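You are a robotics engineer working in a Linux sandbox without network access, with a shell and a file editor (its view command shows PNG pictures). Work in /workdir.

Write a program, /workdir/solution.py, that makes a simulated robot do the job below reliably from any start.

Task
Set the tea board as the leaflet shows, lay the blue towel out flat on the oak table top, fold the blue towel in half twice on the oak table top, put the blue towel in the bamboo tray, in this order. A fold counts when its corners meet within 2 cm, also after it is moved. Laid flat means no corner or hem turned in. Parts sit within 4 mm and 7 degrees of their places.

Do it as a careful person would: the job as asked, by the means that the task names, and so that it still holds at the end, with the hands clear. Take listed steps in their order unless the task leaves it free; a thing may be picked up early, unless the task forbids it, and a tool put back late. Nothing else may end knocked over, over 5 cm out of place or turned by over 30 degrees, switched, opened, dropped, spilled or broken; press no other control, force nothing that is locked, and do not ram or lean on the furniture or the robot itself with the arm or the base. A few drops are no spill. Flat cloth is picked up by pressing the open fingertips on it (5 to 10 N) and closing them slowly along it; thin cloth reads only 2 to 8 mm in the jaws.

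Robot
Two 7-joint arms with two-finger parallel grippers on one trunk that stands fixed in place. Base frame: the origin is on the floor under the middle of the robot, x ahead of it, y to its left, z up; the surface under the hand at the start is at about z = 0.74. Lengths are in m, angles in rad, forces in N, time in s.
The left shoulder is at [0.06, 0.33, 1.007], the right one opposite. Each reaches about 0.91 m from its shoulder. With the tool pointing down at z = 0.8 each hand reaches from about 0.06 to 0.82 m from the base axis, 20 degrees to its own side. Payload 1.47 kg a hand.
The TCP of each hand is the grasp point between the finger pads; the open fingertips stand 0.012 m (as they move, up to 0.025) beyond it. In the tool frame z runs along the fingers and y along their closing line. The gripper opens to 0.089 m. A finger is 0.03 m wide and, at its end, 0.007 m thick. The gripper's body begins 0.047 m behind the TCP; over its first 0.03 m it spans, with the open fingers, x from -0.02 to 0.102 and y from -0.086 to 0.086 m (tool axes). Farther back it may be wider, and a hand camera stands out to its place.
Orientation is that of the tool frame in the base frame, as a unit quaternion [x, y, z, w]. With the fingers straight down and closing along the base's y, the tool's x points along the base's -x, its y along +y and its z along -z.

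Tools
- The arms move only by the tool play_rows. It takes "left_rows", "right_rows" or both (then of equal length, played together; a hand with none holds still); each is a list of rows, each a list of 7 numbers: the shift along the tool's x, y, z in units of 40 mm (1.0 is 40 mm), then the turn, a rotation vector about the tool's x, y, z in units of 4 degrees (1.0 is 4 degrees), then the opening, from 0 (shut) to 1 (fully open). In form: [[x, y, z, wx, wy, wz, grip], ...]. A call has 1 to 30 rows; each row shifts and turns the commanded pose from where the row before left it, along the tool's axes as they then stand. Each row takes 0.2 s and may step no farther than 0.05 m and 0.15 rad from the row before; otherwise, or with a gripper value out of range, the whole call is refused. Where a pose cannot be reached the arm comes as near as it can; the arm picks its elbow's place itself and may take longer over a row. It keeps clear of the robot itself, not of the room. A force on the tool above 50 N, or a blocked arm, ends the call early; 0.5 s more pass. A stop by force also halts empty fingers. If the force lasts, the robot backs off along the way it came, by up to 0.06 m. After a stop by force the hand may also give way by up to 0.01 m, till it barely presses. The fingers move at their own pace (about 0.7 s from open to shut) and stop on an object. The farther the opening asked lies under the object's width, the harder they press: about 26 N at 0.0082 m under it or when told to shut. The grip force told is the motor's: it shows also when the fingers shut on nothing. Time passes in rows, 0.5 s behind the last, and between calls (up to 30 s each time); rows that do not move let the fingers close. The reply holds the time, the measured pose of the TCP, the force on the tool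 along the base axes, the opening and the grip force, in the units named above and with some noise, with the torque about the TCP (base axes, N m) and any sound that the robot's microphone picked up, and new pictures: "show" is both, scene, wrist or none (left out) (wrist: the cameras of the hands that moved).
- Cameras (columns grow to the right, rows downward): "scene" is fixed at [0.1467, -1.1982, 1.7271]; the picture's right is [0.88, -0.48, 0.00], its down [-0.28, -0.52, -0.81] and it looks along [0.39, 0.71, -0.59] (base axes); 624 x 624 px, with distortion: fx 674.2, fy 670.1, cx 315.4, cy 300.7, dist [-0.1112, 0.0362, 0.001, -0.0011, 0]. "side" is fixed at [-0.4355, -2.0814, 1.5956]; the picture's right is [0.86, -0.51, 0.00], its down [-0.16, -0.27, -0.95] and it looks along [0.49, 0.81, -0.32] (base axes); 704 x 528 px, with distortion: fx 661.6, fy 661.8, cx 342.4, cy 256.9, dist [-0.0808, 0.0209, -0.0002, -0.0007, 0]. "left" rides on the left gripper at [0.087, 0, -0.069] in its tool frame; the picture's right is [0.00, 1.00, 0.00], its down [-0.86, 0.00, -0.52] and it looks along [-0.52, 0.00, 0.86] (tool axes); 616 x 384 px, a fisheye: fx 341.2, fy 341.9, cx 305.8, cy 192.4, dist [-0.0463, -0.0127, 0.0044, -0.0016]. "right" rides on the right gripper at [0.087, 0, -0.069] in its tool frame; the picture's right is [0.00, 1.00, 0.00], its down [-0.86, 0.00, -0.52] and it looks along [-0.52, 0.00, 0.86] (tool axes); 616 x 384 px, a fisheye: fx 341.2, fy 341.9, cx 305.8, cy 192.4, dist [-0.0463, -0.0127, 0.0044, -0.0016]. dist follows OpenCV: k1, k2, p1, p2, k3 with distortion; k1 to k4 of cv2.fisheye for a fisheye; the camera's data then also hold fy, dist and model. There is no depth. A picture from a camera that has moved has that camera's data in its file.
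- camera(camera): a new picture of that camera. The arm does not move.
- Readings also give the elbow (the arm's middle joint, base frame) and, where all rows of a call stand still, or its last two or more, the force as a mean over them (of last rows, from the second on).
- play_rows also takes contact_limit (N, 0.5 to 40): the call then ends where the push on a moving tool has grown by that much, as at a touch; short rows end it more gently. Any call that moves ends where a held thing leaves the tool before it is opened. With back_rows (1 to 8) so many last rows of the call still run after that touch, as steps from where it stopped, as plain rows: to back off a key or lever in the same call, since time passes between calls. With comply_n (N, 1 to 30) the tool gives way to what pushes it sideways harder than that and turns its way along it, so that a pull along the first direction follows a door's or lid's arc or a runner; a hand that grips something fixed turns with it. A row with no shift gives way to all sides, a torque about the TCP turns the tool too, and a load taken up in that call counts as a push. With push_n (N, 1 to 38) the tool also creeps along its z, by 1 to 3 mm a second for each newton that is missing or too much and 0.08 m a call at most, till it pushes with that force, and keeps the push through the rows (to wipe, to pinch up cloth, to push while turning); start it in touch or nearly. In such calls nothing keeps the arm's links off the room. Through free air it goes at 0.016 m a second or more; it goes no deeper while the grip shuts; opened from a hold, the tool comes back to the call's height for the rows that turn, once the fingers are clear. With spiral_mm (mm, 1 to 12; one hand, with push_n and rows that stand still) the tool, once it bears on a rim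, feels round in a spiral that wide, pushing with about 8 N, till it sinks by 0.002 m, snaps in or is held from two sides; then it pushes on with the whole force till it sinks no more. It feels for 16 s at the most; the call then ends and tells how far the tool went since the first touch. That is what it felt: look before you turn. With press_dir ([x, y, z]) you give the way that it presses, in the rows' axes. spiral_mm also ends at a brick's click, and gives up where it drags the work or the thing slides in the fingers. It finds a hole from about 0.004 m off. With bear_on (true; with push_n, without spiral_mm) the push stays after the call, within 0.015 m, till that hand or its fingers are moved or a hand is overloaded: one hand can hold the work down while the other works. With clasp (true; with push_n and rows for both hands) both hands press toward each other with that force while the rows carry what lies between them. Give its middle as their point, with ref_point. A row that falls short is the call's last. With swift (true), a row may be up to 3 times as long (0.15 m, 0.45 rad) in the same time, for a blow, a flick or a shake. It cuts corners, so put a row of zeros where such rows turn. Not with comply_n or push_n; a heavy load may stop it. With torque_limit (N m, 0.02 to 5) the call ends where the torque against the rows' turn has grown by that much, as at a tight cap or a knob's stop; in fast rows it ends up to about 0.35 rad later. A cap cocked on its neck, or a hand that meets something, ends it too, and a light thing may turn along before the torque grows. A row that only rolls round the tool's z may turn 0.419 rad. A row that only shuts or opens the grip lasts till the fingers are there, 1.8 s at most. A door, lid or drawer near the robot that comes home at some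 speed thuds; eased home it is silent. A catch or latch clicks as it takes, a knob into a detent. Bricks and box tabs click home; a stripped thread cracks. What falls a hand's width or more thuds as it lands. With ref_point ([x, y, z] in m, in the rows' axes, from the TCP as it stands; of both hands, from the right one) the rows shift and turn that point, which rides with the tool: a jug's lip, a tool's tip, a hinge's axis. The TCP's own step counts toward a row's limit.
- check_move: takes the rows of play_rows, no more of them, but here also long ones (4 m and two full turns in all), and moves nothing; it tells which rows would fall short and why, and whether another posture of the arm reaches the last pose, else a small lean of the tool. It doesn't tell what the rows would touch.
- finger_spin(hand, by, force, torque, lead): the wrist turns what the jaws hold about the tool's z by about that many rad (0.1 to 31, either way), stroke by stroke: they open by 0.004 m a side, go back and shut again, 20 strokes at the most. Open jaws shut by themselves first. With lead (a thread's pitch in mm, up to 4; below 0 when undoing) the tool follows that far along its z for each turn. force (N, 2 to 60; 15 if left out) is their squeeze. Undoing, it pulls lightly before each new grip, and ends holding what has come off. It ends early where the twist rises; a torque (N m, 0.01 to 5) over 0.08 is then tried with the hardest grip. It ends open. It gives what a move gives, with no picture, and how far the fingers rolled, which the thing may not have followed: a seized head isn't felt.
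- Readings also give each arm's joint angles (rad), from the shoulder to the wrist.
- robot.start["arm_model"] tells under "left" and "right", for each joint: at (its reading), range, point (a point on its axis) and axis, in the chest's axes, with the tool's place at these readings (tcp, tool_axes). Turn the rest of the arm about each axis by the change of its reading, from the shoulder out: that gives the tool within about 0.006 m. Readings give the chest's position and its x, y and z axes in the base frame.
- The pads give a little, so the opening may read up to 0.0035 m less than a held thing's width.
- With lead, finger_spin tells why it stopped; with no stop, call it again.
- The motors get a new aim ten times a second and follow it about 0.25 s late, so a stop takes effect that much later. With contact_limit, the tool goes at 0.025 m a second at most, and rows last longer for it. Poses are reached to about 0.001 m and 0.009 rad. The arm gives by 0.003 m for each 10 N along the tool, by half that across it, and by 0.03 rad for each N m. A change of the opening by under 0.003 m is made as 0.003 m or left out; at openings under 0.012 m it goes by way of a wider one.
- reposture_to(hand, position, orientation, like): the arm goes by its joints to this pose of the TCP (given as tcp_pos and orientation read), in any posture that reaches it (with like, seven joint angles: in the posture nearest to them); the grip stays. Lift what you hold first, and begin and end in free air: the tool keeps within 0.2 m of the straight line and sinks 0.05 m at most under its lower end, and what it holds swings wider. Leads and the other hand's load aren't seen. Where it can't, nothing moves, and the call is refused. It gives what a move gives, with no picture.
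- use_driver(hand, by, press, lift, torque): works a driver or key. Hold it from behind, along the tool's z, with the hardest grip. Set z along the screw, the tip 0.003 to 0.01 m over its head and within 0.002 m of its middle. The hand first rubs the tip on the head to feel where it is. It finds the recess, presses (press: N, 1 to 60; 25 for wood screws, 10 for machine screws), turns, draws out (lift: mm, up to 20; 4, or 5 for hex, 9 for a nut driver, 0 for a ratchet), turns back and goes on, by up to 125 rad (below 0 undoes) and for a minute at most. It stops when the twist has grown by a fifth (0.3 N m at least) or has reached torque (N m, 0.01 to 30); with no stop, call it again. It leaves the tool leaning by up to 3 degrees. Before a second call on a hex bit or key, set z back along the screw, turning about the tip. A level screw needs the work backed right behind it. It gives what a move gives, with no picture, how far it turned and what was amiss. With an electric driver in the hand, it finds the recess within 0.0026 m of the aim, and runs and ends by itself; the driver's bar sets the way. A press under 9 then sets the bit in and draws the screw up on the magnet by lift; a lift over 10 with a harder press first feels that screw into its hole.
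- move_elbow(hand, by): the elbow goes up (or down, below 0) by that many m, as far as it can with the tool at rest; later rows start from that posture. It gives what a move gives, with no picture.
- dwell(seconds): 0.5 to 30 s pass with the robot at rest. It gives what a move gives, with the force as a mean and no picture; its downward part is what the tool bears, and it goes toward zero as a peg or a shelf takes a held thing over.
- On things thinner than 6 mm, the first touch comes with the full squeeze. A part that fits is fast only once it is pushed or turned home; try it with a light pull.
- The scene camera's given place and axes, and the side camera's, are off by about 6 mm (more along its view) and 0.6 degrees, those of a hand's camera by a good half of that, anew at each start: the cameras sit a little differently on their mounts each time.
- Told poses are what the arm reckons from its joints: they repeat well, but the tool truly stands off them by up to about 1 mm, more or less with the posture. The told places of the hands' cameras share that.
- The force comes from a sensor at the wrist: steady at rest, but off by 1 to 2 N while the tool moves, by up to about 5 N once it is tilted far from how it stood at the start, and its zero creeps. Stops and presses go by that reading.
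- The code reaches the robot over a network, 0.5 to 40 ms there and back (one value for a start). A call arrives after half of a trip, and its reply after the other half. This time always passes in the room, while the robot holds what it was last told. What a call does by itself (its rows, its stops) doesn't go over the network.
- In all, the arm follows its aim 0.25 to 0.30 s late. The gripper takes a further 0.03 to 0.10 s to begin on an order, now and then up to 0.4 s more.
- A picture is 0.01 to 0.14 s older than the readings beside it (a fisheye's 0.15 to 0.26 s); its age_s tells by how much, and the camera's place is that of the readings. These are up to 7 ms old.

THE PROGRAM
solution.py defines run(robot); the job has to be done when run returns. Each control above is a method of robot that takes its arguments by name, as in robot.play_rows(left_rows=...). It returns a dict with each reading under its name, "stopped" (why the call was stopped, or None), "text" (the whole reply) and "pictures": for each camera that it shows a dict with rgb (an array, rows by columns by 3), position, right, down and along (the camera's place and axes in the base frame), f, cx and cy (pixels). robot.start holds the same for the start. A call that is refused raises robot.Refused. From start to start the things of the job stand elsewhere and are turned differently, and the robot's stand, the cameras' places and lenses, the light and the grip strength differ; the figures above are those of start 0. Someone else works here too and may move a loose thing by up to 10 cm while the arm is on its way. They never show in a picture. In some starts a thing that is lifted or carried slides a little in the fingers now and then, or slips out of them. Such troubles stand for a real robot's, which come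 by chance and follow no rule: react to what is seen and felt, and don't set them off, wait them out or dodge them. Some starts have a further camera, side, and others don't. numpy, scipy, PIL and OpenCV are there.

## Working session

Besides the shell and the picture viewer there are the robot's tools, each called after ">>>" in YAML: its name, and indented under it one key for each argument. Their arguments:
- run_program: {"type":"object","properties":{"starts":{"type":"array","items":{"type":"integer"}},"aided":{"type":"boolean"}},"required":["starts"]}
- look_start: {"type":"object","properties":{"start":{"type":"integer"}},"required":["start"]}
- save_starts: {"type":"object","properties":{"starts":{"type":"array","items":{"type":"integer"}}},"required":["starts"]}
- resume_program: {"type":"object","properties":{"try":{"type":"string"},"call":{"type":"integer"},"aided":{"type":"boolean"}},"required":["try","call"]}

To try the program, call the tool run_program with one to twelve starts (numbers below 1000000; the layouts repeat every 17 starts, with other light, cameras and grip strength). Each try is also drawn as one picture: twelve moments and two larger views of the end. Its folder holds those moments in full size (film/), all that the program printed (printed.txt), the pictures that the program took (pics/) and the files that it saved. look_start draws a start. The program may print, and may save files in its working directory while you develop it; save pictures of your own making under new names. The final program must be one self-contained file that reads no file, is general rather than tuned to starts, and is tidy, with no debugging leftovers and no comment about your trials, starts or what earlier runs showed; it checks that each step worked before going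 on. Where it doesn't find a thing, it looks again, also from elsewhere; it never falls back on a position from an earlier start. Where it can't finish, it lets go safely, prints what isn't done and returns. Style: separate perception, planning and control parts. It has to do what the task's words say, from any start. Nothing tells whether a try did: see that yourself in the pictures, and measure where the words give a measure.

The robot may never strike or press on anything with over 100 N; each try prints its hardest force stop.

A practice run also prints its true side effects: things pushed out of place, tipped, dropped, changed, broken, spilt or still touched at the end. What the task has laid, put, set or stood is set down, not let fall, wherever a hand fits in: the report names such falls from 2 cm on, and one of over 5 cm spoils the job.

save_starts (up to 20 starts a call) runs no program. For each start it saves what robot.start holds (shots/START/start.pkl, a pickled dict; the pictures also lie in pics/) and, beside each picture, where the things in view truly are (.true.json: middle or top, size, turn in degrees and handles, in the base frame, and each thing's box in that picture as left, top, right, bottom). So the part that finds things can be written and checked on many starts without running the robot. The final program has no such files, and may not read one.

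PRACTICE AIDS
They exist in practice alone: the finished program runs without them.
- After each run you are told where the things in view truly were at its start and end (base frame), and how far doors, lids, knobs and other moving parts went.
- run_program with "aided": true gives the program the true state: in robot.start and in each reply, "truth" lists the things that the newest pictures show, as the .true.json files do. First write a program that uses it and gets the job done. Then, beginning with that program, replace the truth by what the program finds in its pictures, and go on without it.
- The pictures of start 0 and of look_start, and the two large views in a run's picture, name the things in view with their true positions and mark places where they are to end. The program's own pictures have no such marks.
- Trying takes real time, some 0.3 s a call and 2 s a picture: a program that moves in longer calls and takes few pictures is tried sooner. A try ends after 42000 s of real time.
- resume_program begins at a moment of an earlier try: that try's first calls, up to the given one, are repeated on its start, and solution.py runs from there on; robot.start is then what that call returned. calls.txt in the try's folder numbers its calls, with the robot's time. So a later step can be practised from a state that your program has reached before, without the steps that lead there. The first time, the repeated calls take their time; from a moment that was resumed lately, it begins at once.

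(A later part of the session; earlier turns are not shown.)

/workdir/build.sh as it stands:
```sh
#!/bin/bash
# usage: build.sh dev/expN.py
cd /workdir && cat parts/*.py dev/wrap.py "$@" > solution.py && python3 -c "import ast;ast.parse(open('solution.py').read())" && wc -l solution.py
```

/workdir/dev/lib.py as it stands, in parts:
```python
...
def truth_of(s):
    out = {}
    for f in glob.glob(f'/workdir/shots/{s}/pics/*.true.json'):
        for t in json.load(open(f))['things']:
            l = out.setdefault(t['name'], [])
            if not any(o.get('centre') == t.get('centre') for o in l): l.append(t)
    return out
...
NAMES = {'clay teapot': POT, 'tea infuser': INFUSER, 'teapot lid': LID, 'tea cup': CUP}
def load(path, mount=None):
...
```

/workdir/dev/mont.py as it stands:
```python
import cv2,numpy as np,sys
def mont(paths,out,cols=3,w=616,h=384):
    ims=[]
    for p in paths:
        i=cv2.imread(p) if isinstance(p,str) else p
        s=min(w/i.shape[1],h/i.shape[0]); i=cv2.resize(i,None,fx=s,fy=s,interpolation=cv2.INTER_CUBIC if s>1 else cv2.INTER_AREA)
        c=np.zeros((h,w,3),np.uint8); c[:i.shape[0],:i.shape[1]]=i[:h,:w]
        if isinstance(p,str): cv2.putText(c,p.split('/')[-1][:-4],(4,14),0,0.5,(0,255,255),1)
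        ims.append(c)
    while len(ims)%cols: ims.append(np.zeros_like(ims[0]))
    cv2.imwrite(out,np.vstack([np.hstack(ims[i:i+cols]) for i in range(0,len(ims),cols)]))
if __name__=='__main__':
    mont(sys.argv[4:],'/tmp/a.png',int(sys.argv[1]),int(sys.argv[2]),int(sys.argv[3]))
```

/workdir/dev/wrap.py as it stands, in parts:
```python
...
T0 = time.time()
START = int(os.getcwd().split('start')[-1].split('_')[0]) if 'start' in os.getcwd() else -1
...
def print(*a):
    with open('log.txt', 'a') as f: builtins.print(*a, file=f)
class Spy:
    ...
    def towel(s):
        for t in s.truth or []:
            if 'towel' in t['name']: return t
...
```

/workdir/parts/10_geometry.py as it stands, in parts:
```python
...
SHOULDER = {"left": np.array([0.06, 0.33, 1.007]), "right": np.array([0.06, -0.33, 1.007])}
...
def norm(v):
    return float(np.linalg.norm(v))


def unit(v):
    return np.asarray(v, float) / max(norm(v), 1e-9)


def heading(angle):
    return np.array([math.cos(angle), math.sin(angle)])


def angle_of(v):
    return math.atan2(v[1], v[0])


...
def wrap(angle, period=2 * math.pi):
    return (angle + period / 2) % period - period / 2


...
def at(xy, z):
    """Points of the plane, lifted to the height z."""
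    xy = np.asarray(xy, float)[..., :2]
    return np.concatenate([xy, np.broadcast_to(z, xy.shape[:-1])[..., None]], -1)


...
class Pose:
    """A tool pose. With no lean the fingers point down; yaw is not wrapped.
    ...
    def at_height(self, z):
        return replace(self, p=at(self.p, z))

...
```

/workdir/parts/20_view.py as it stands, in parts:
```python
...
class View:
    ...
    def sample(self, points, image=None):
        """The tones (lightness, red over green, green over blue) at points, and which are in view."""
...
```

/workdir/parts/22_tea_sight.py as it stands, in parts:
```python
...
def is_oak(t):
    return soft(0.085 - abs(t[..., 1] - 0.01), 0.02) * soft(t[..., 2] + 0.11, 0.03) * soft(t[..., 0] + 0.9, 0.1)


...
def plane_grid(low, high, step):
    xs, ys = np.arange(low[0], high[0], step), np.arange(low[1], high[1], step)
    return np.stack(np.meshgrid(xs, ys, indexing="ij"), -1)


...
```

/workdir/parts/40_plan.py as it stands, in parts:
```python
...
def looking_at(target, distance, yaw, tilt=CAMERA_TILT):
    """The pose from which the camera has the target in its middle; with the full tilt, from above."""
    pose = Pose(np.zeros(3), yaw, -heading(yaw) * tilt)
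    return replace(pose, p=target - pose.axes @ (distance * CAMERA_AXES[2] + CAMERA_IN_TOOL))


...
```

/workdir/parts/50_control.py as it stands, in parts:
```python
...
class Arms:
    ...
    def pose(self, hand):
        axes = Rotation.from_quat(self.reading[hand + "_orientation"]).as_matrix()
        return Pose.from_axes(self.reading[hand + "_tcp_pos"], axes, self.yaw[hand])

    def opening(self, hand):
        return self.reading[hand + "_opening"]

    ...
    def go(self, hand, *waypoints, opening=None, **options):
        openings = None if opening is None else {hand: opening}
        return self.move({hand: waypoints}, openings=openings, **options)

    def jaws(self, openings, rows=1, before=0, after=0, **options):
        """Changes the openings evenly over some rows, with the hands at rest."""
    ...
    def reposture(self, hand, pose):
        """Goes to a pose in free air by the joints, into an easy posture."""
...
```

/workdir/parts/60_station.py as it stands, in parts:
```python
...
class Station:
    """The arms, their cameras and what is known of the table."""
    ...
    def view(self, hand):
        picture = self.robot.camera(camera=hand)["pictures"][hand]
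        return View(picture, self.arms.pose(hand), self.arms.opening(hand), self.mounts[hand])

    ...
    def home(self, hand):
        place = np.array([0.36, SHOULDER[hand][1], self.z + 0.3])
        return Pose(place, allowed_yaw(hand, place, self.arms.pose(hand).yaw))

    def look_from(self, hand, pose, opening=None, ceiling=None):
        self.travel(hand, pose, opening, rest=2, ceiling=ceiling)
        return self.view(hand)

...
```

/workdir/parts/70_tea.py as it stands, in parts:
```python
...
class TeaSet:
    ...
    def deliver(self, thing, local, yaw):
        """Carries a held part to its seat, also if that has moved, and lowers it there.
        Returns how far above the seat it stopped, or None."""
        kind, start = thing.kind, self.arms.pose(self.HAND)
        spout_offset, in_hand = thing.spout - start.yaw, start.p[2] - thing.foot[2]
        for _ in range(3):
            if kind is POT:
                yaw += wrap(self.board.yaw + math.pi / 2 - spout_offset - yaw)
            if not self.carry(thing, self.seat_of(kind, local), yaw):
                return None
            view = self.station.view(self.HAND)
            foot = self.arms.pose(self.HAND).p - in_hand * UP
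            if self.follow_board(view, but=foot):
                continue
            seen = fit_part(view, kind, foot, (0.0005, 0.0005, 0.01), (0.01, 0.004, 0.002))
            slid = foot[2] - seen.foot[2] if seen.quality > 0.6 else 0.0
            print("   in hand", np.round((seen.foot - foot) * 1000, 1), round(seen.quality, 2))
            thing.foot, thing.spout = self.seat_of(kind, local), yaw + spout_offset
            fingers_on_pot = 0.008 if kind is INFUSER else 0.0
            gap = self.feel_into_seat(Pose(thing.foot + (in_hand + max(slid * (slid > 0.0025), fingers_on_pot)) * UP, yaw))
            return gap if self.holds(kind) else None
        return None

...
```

```bash
cd /workdir; cat dev/wrap.py dev/exp2.py dev/lib.py dev/logs.sh dev/kites.py
```

```text
import os, time, json, pickle, glob as _glob, traceback, builtins
T0 = time.time()
START = int(os.getcwd().split('start')[-1].split('_')[0]) if 'start' in os.getcwd() else -1
np.set_printoptions(suppress=True, precision=4, linewidth=200)
def print(*a):
    with open('log.txt', 'a') as f: builtins.print(*a, file=f)
class Spy:
    def __init__(s, robot):
        s.r = robot; s.start = robot.start; s.Refused = robot.Refused; s.n = 0; s.last = robot.start; s.truth = robot.start.get('truth'); s.station = None; s.cloth = False
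    def __getattr__(s, name):
        def call(**kw):
            s.n += 1
            r = getattr(s.r, name)(**kw)
            if r.get('truth'): s.truth = r['truth']
            who = [f.name for f in traceback.extract_stack()[:-1] if f.name not in ('call', 'play', 'move', 'go', '<module>', 'run', '<listcomp>')][-3:]
            if name == 'camera':
                f = sorted(_glob.glob('pics/*.png'))[-1]
                h = kw['camera']
                json.dump({'opening': s.last.get(h + '_opening'), 'tcp': s.last.get(h + '_tcp_pos'), 'quat': s.last.get(h + '_orientation'), 'truth': r.get('truth'), 'who': who, 'call': s.n,
                           'mount': list(s.station.mounts[h]) if s.station and h in s.station.mounts else None, 'z': s.station.z if s.station else 0.74}, open(f[:-4] + '.meta', 'w'))
                with open('trace.txt', 'a') as o: o.write('%d camera %s %s\n' % (s.n, f, '/'.join(who)))
            elif 'time' in r:
                s.last = r
                line = '%d t=%.1f real=%.0f %s %s' % (s.n, r['time'], time.time() - T0, '/'.join(who), (r['stopped'] or '')[:110])
                for h in ('left', 'right'):
                    if h + '_rows' in kw or kw.get('hand') == h:
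                        line += ' | %s %s F%s op%.4f ff%.0f q %s' % (h[0], r[h + '_tcp_pos'], r[h + '_force'], r[h + '_opening'], r[h + '_finger_force'], ' '.join('%.1f' % q for q in r[h + '_joint angles']))
                extra = [l for l in r['text'].split('\n') if not l.startswith(('left_', 'right_', 'chest', 'time', 'left joints', 'right joints', 'stopped'))]
                if extra and name != 'move_elbow': line += ' !! ' + ' '.join(extra)[:200]
                t = s.towel()
                if t and s.cloth: line += '\n        towel %s open %.2f top %.3f' % (t['own_corners'], t['lies_open'], t['top_z'])
                with open('trace.txt', 'a') as o: o.write(line + '\n')
            return r
        return call
    def towel(s):
        for t in s.truth or []:
            if 'towel' in t['name']: return t
def tea_errors(truth):
    get = lambda n: [t for t in truth if t['name'] == n]
    if not get('tea board'): return 'no board'
    b = get('tea board')[0]; B = Board(at(b['centre'][:2], 0.74), math.radians(b['yaw'])); out = []
    for n in ('clay teapot', 'tea infuser', 'teapot lid'):
        for t in get(n): out.append('%s %.1f z%.3f t%s' % (n[-3:], 1000 * norm(np.array(t['centre'][:2]) - B.point(POT_SEAT)[:2]), t['foot_top_z'][0], t['tilt']) + (' yaw%d' % np.degrees(wrap(math.radians(t['yaw'] - b['yaw']))) if 'clay' in n else ''))
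    for t in get('tea cup'): out.append('cup %.1f z%.3f t%s' % (1000 * min(norm(np.array(t['centre'][:2]) - B.point(s)[:2]) for s in CUP_SEATS), t['foot_top_z'][0], t['tilt']))
    return ' | '.join(out)
def run(robot):
    spy = Spy(robot); st = Station(spy); spy.station = st
    tea = TeaSet(st)
    try:
        tea.run()
        st.look_from('right', looking_at(tea.board.point((0, 0)), 0.33, -math.pi))
        print('RESULT', tea_errors(spy.truth))
    except Exception as e:
        print(traceback.format_exc()); builtins.print('FAILED', repr(e))
    print('mount', st.mounts['right'] * 1000, st.z, 'real', time.time() - T0)
import glob, json, pickle, sys
for f in sorted(glob.glob('/workdir/parts/*.py')): exec(compile(open(f).read(), f, 'exec'))
def pic_of(path):
    d = json.load(open(path + '.json')); d['rgb'] = cv2.imread(path + '.png')[..., ::-1].copy(); return d
def truth_of(s):
    out = {}
    for f in glob.glob(f'/workdir/shots/{s}/pics/*.true.json'):
        for t in json.load(open(f))['things']:
            l = out.setdefault(t['name'], [])
            if not any(o.get('centre') == t.get('centre') for o in l): l.append(t)
    return out
sys.path.insert(0, '/workdir/dev')
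from mont import mont
NAMES = {'clay teapot': POT, 'tea infuser': INFUSER, 'teapot lid': LID, 'tea cup': CUP}
def load(path, mount=None):
    if path.endswith('.png'): path = path[:-4]
    m = json.load(open(path + '.meta'))
    pic = pic_of(path)
    if m.get('tcp'): pose = Pose.from_axes(m['tcp'], Rotation.from_quat(m['quat']).as_matrix(), 0)
    else:
        R = Rotation.from_matrix(np.array([pic[k] for k in ('right', 'down', 'along')]).T @ CAMERA_AXES).as_matrix()
        pose = Pose.from_axes(np.array(pic['position']) - R @ CAMERA_IN_TOOL, R, 0)
    v = View(pic, pose, m['opening'], np.array(m['mount'] if mount is None else mount)); v.meta = m; v.path = path
    return v
def metas(run):
    for f in sorted(glob.glob(f'/workdir/runs/{run}/pics/*.meta')):
        yield f[:-5], json.load(open(f))
def crop(v, point, radius, marks=(), size=300, text=''):
    px = v.project(point); r = radius / norm(v.place - point) * 345; k = size / 2 / r
    x0, y0 = px[0] - r, px[1] - r
    im = cv2.warpAffine(v.rgb[..., ::-1].astype(np.uint8), np.array([[k, 0, -x0 * k], [0, k, -y0 * k]]), (size, size), flags=cv2.INTER_CUBIC)
    for pts, c in marks:
        for p in v.project(np.atleast_2d(pts)): cv2.circle(im, (int((p[0] - x0) * k + .5), int((p[1] - y0) * k + .5)), 1, c, -1)
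    cv2.putText(im, text, (3, 13), 0, 0.42, (0, 255, 255), 1)
    return im
def true_things(m, name):
    return [t for t in m['truth'] if t['name'] == name]
def true_foot(t): return np.array(t['centre'][:2] + [t['foot_top_z'][0]])
#!/bin/bash
for d in /workdir/runs/$1_start*; do echo "== ${d##*/}"; grep -v '^  File\|^Traceback\|^    ' $d/log.txt | cut -c1-${2:-170} | tr -s ' ' | tr '\n' ';'; echo; done
import sys,pickle,glob; sys.path.insert(0,'dev')
from cam import *
def ortho(f,centre=None,w=0.15,h=0.23,res=0.001,z=0.745,mark=True):
    d=pickle.load(open(f,'rb')); c=Cam(d['pic'])
    t=[t for t in d['truth'] if 'towel' in t['name']][0]
    m=np.array(t['centre'][:2]) if centre is None else centre
    X,Y=np.meshgrid(np.arange(-w,w,res),np.arange(h,-h,-res))
    im=c.sample(np.stack([X+m[0],Y+m[1],X*0+z],-1))[...,::-1].copy()
    if mark:
      for i,p in enumerate(t['own_corners']):
        p=np.array(p); p=c.c+(p-c.c)*(z-c.c[2])/(p[2]-c.c[2])
        q=(int((p[0]-m[0]+w)/res),int((h-p[1]+m[1])/res)); cv2.circle(im,q,4,(0,0,255),1); cv2.putText(im,str(i),(q[0]+5,q[1]),0,0.4,(0,255,255),1)
    return im
if __name__=='__main__':
    rows=[]
    S=[1,2,3,4,5,6,7,8,10,11,14,16]
    for j in range(0,12,3):
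        rows.append(np.hstack([ortho(f'runs/005_start{s}/kite{k}.pkl',w=0.16,h=0.22,res=0.0015)[:293,:213] for s in S[j:j+3] for k in range(3)]))
    cv2.imwrite('/tmp/a.png',np.vstack(rows))
```

View /workdir/start0/pics/000_scene.png

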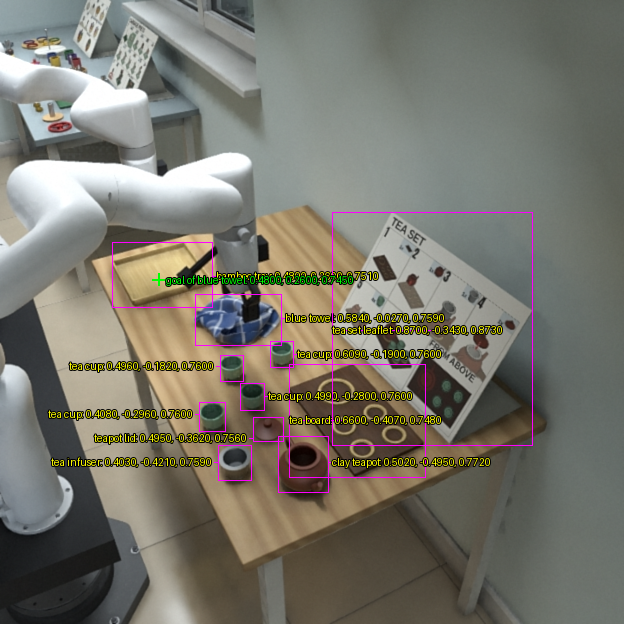

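```bash
cd /workdir; cat dev/exp1.py | head -120; python3 dev/kites.py; ls shots; python3 - <<'E'
exec(open('/workdir/dev/lib.py').read())
for s in range(17):
    t=truth_of(s)
    g=lambda n:[x for k in t for x in t[k] if n in k]
    tw=g('towel')[0]; b=g('board')[0]; tr=g('tray')[0]
    print(s,'towel',tw['centre'],tw['size'],'board',b['centre'][:2],b['yaw'],'tray',tr['centre'][:2],tr['size'],tr['yaw'])
print(list(t.keys()))
print(g('tray')); print(g('towel'))
E
```

```text
def run(robot):
    A = Arms(robot)
    tr = {t['name']: t for t in robot.start['truth']}
    cx, cy, _ = tr['oak table top']['top']
    tw = tr['blue towel']; c = np.array(tw['own_corners'][3])[:2]; m = np.array(tw['centre'])[:2]
    # inward diagonal from the picture
    pic = robot.start['pictures']['left']
    from_cam = Cam(pic)
    g = np.stack(np.meshgrid(np.arange(-.05, .05, .001), np.arange(-.05, .05, .001)), -1)
    im = from_cam.sample(at(c + g, 0.741)).astype(int)
    mk = (im[..., 2] > im[..., 0]) & (np.linalg.norm(g, axis=-1) < 0.045)
    d = unit(g[mk].mean(0)) if mk.sum() > 200 else unit(m - c)
    inset = [0.022, 0.028, 0.034][START % 3]
    p = c + d * inset
    yaw = wrap(angle_of(d) + math.pi / 2, math.pi)
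    if yaw < 0.1: yaw += math.pi
    log('d', d, 'inset', inset, 'yaw', yaw)
    q = Pose(at(p, 0.79), yaw)
    A.go('left', q.at_height(0.86), q, opening=0.03, rest=1); brief(A, 'above')
    A.go('left', q.at_height(0.755), speed=0.025, contact_limit=3); brief(A, 'touch')
    A.jaws({'left': 0}, rows=6, before=1, after=1, push_n=7); brief(A, 'pinch')
    xl = cx + 0.01 if cx < 0.6 else cx - 0.02
    y0 = cy + 0.07
    for k, dy in enumerate([0, math.pi / 2, math.pi]):
        # closing line along the drag direction (+y) at k = 0
        yw = (0.2 if k == 0 else dy)
        top = Pose(np.array([xl, y0, 1.125]), yw)
        here = A.pose('left')
        if k == 0: A.go('left', here.at_height(0.9), Pose(at(m, 1.05), yaw), top.at_height(1.15), speed=0.2, rest=2)
        else: A.go('left', Pose(at([xl, y0 + 0.15], 1.05), here.yaw), top.at_height(1.15), speed=0.2, rest=2)
        brief(A, 'hang')
        A.go('left', top.at_height(1.09), Pose(np.array([xl, y0 + 0.35, 0.785]), yw), speed=0.2, rest=1)
        A.go('right', LOOK(xl, y0), rest=2)
        r = snap(A, 'right', 'kite%d' % k); A.reading['truth'] = r['truth']; brief(A, 'laid')
        if k < 2: A.go('right', A.pose('right').shifted(np.array([-0.05, -0.16, 0.0])))
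def LOOK(xl, y0):
    return look_pose([xl, y0 + 0.15], 0.40, -2.2, tilt=0.75).shifted(np.array([-0.08, -0.08, 0]))
0
1
10
11
12
13
14
15
16
2
3
4
5
6
7
8
9Traceback (most recent call last):
  File "<stdin>", line 6, in <module>
KeyError: 'size'
```

```bash
cd /workdir; python3 - <<'E'
exec(open('/workdir/dev/lib.py').read())
for s in range(17):
    t=truth_of(s)
    g=lambda n:[x for k in t for x in t[k] if n in k]
    tw=g('towel')[0]; b=g('board')[0]; tr=g('tray')[0]; tb=g('table top')
    print(s,'towel',tw['centre'],'board',b['centre'][:2],b['yaw'],'tray',tr['centre'][:2],tr.get('yaw'), tb[0].get('top') if tb else None)
print(list(t.keys()))
print(g('tray')); print(g('towel'))
E
```

```text
Traceback (most recent call last):
  File "<stdin>", line 6, in <module>
KeyError: 'centre'
```

View /tmp/a.png

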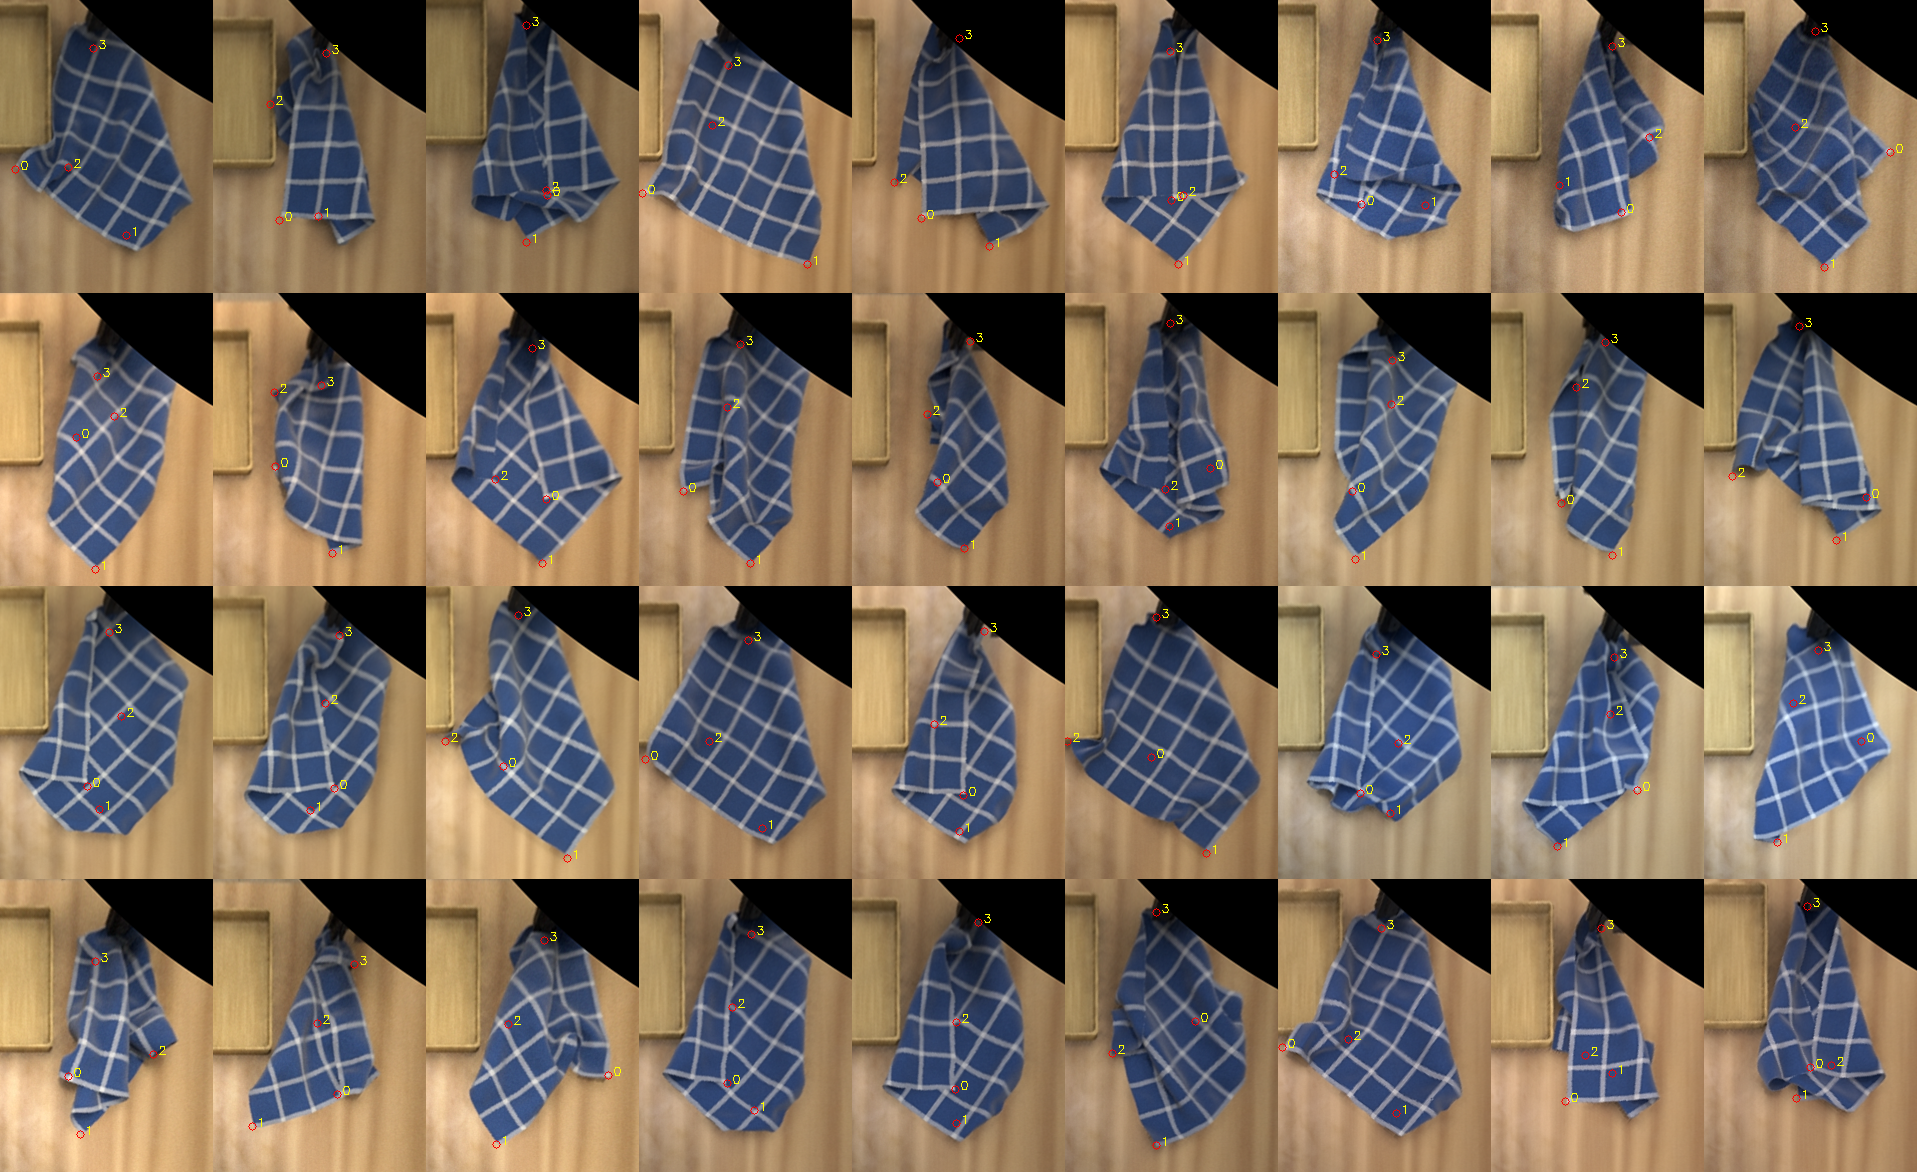

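```bash
cd /workdir; python3 - <<'E'
exec(open('/workdir/dev/lib.py').read())
for s in range(17):
    d=pickle.load(open(f'shots/{s}/start.pkl','rb'))
    t=truth_of(s)
    tw=t['blue towel'][0]; b=t['tea board'][0]; tr=t['bamboo tray'][0]; tb=t['oak table top'][0]
    cups=max(c['centre'][1] for n in NAMES for c in t[n])
    print(s,'table',tb['top'][:2],'towel',tw['centre'][:2],'c3',tw['own_corners'][3][:2],'board',b['centre'][:2],b['yaw'],'tray',tr.get('centre',tr.get('top'))[:2],'ymax tea',cups)
print(list(t.keys()))
print(tr); print(tw)
E
```

```text
0 table [0.665, -0.09] towel [0.584, -0.027] c3 [0.605, 0.104] board [0.66, -0.407] -89.0 tray [0.48, 0.26] ymax tea -0.182
1 table [0.615, -0.04] towel [0.537, 0.049] c3 [0.508, 0.179] board [0.586, -0.259] -88.0 tray [0.43, 0.31] ymax tea -0.011
2 table [0.515, -0.04] towel [0.38, 0.051] c3 [0.368, 0.187] board [0.482, -0.299] -89.0 tray [0.33, 0.31] ymax tea -0.062
3 table [0.515, 0.11] towel [0.343, 0.173] c3 [0.334, 0.307] board [0.496, -0.085] -96.0 tray [0.33, 0.46] ymax tea 0.137
4 table [0.565, 0.01] towel [0.441, 0.11] c3 [0.421, 0.226] board [0.55, -0.218] -85.0 tray [0.38, 0.36] ymax tea -0.04
5 table [0.515, 0.06] towel [0.429, 0.145] c3 [0.445, 0.275] board [0.508, -0.208] -89.0 tray [0.33, 0.41] ymax tea -0.02
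6 table [0.565, 0.01] towel [0.374, 0.089] c3 [0.359, 0.21] board [0.535, -0.269] 91.0 tray [0.38, 0.36] ymax tea -0.037
7 table [0.565, 0.01] towel [0.482, 0.111] c3 [0.483, 0.234] board [0.548, -0.185] 84.0 tray [0.38, 0.36] ymax tea -0.034
8 table [0.565, -0.09] towel [0.433, 0.002] c3 [0.426, 0.123] board [0.548, -0.4] 90.0 tray [0.38, 0.26] ymax tea -0.126
9 table [0.565, 0.06] towel [0.421, 0.157] c3 [0.41, 0.29] board [0.527, -0.21] 91.0 tray [0.38, 0.41] ymax tea 0.069
10 table [0.565, 0.01] towel [0.456, 0.087] c3 [0.443, 0.21] board [0.555, -0.304] -86.0 tray [0.38, 0.36] ymax tea 0.04
11 table [0.515, -0.04] towel [0.436, 0.038] c3 [0.437, 0.153] board [0.5, -0.287] 97.0 tray [0.33, 0.31] ymax tea -0.133
12 table [0.565, 0.01] towel [0.477, 0.09] c3 [0.485, 0.216] board [0.546, -0.232] -85.0 tray [0.38, 0.36] ymax tea -0.047
13 table [0.665, -0.04] towel [0.542, 0.053] c3 [0.52, 0.179] board [0.636, -0.327] -90.0 tray [0.48, 0.31] ymax tea -0.086
14 table [0.565, 0.01] towel [0.49, 0.079] c3 [0.468, 0.205] board [0.543, -0.286] -97.0 tray [0.38, 0.36] ymax tea -0.026
15 table [0.615, 0.01] towel [0.551, 0.09] c3 [0.515, 0.208] board [0.592, -0.279] -88.0 tray [0.43, 0.36] ymax tea -0.023
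16 table [0.615, -0.04] towel [0.533, 0.026] c3 [0.514, 0.154] board [0.601, -0.299] -91.0 tray [0.43, 0.31] ymax tea 0.048
['tea board', 'clay teapot', 'tea infuser', 'teapot lid', 'tea cup', 'blue towel', 'oak table top', 'cloth tray', 'bamboo tray']
{'name': 'bamboo tray', 'centre': [0.43, 0.31, 0.751], 'size': [0.205, 0.205, 0.022], 'yaw': -90.0, 'tilt': 0, 'foot_top_z': [0.74, 0.762], 'box': [103, 220, 214, 273]}
{'name': 'blue towel', 'centre': [0.533, 0.026, 0.759], 'corners': [[0.442, 0.092, 0.754], [0.477, -0.048, 0.764], [0.612, 0.051, 0.741], [0.514, 0.154, 0.741]], 'top_z': 0.798, 'own_corners': [[0.552, 0.078, 0.741], [0.563, -0.041, 0.741], [0.552, -0.003, 0.798], [0.514, 0.154, 0.741]], 'lies_open': 0.24, 'box': [199, 253, 287, 290]}
```

```bash
cd /workdir; python3 - <<'E'
import re
p='parts/70_tea.py'; s=open(p).read()
s=s.replace("max(slid * (slid > 0.0025), fingers_on_pot)","max(slid * (slid > 0.006), fingers_on_pot)")
open(p,'w').write(s)
E
cat > dev/exp4.py <<'E'
VAR = [('pd', .028, .03), ('ad', .022, .03), ('ah', .012, .03), ('pd', .02, .02), ('ad', .008, .03), ('ph', .008, .03),
       ('pd', .014, .035), ('ad', .012, .05), ('ah', .006, .03), ('ph', .02, .03), ('ah', .02, .02), ('ph', .012, .05)]
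def corner_of(spy, view, i=3):
    c = np.array(spy.towel()['own_corners'][i])[:2]
    g = plane_grid((-.05, -.05), (.05, .05), .001)
    t, seen = view.sample(at(c + g, 0.741))
    mk = (is_oak(t) < 0.5) & (t[..., 2] < -0.2) & seen & (np.linalg.norm(g, axis=-1) < 0.04)
    return c, unit(g[mk].mean(0))
def run(robot):
    spy = Spy(robot); st = Station(spy); spy.station = st; spy.cloth = True; A = st.arms; H = 'left'
    k0 = [0, 2, 4, 5, 8, 11, 12, 13, 17, 22, 28, 29].index(START)
    try:
        for hand in SHOULDER: A.reposture(hand, st.home(hand))
        c = np.array(spy.towel()['own_corners'][3])[:2]
        for n in range(3):
            kind, inset, op = VAR[(k0 + 4 * n + n // 2) % 12]
            v = st.look_from(H, looking_at(at(c, 0.74), 0.25, math.pi, 0.3), op)
            c, d = corner_of(spy, v)
            a = angle_of(d)
            if kind == 'pd': p, close = c + d * inset, a + math.pi / 2
            elif kind == 'ad': p, close = c + d * inset, a
            elif kind == 'ah': p, close = c + heading(a + math.pi / 4) * (op / 2 + 0.008) + heading(a - math.pi / 4) * inset, a + math.pi / 4
            else: p, close = c + heading(a + math.pi / 4) * 0.016 + heading(a - math.pi / 4) * inset, a - math.pi / 4
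            yaw = math.pi + wrap(close - math.pi / 2 - math.pi, math.pi)
            q = Pose(at(p, 0.785), yaw)
            A.go(H, q.at_height(0.85), q, rest=1)
            A.go(H, q.at_height(0.755), speed=0.025, contact_limit=3); st.view(H)
            A.jaws({H: 0}, rows=6, before=1, after=1, push_n=7); st.view(H); o1 = A.opening(H)
            rel = lambda: np.round(1000 * (np.array(spy.towel()['own_corners'][3]) - A.pose(H).p) @ A.pose(H).axes - [0, 0, 25])
            r1 = rel()
            A.go(H, q.at_height(0.83), speed=0.1, rest=1); st.view(H); r2 = rel(); o2 = A.opening(H)
            A.go(H, q.at_height(0.772), speed=0.1)
            A.jaws({H: op}, rows=3)
            A.go(H, q.at_height(0.82), speed=0.1); st.view(H)
            c2 = np.array(spy.towel()['own_corners'][3])
            print(kind, inset, op, 'aim', np.round(1000 * (at(c, 0.741) - q.at_height(0.766).p) @ q.axes - [0, 0, 25]), 'closed', r1, o1, 'lifted', r2, o2, 'after', np.round(1000 * (c2 - at(c, 0.741))))
            c = c2[:2]
        A.jaws({H: 0}); A.jaws({H: 0}, rows=3); print('empty', A.opening(H), A.reading['left_finger_force'])
    except Exception as e:
        print(traceback.format_exc()); builtins.print('FAILED', repr(e))
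    print('real', time.time() - T0)
E
./build.sh dev/exp4.py
```

```text
1218 solution.py
```

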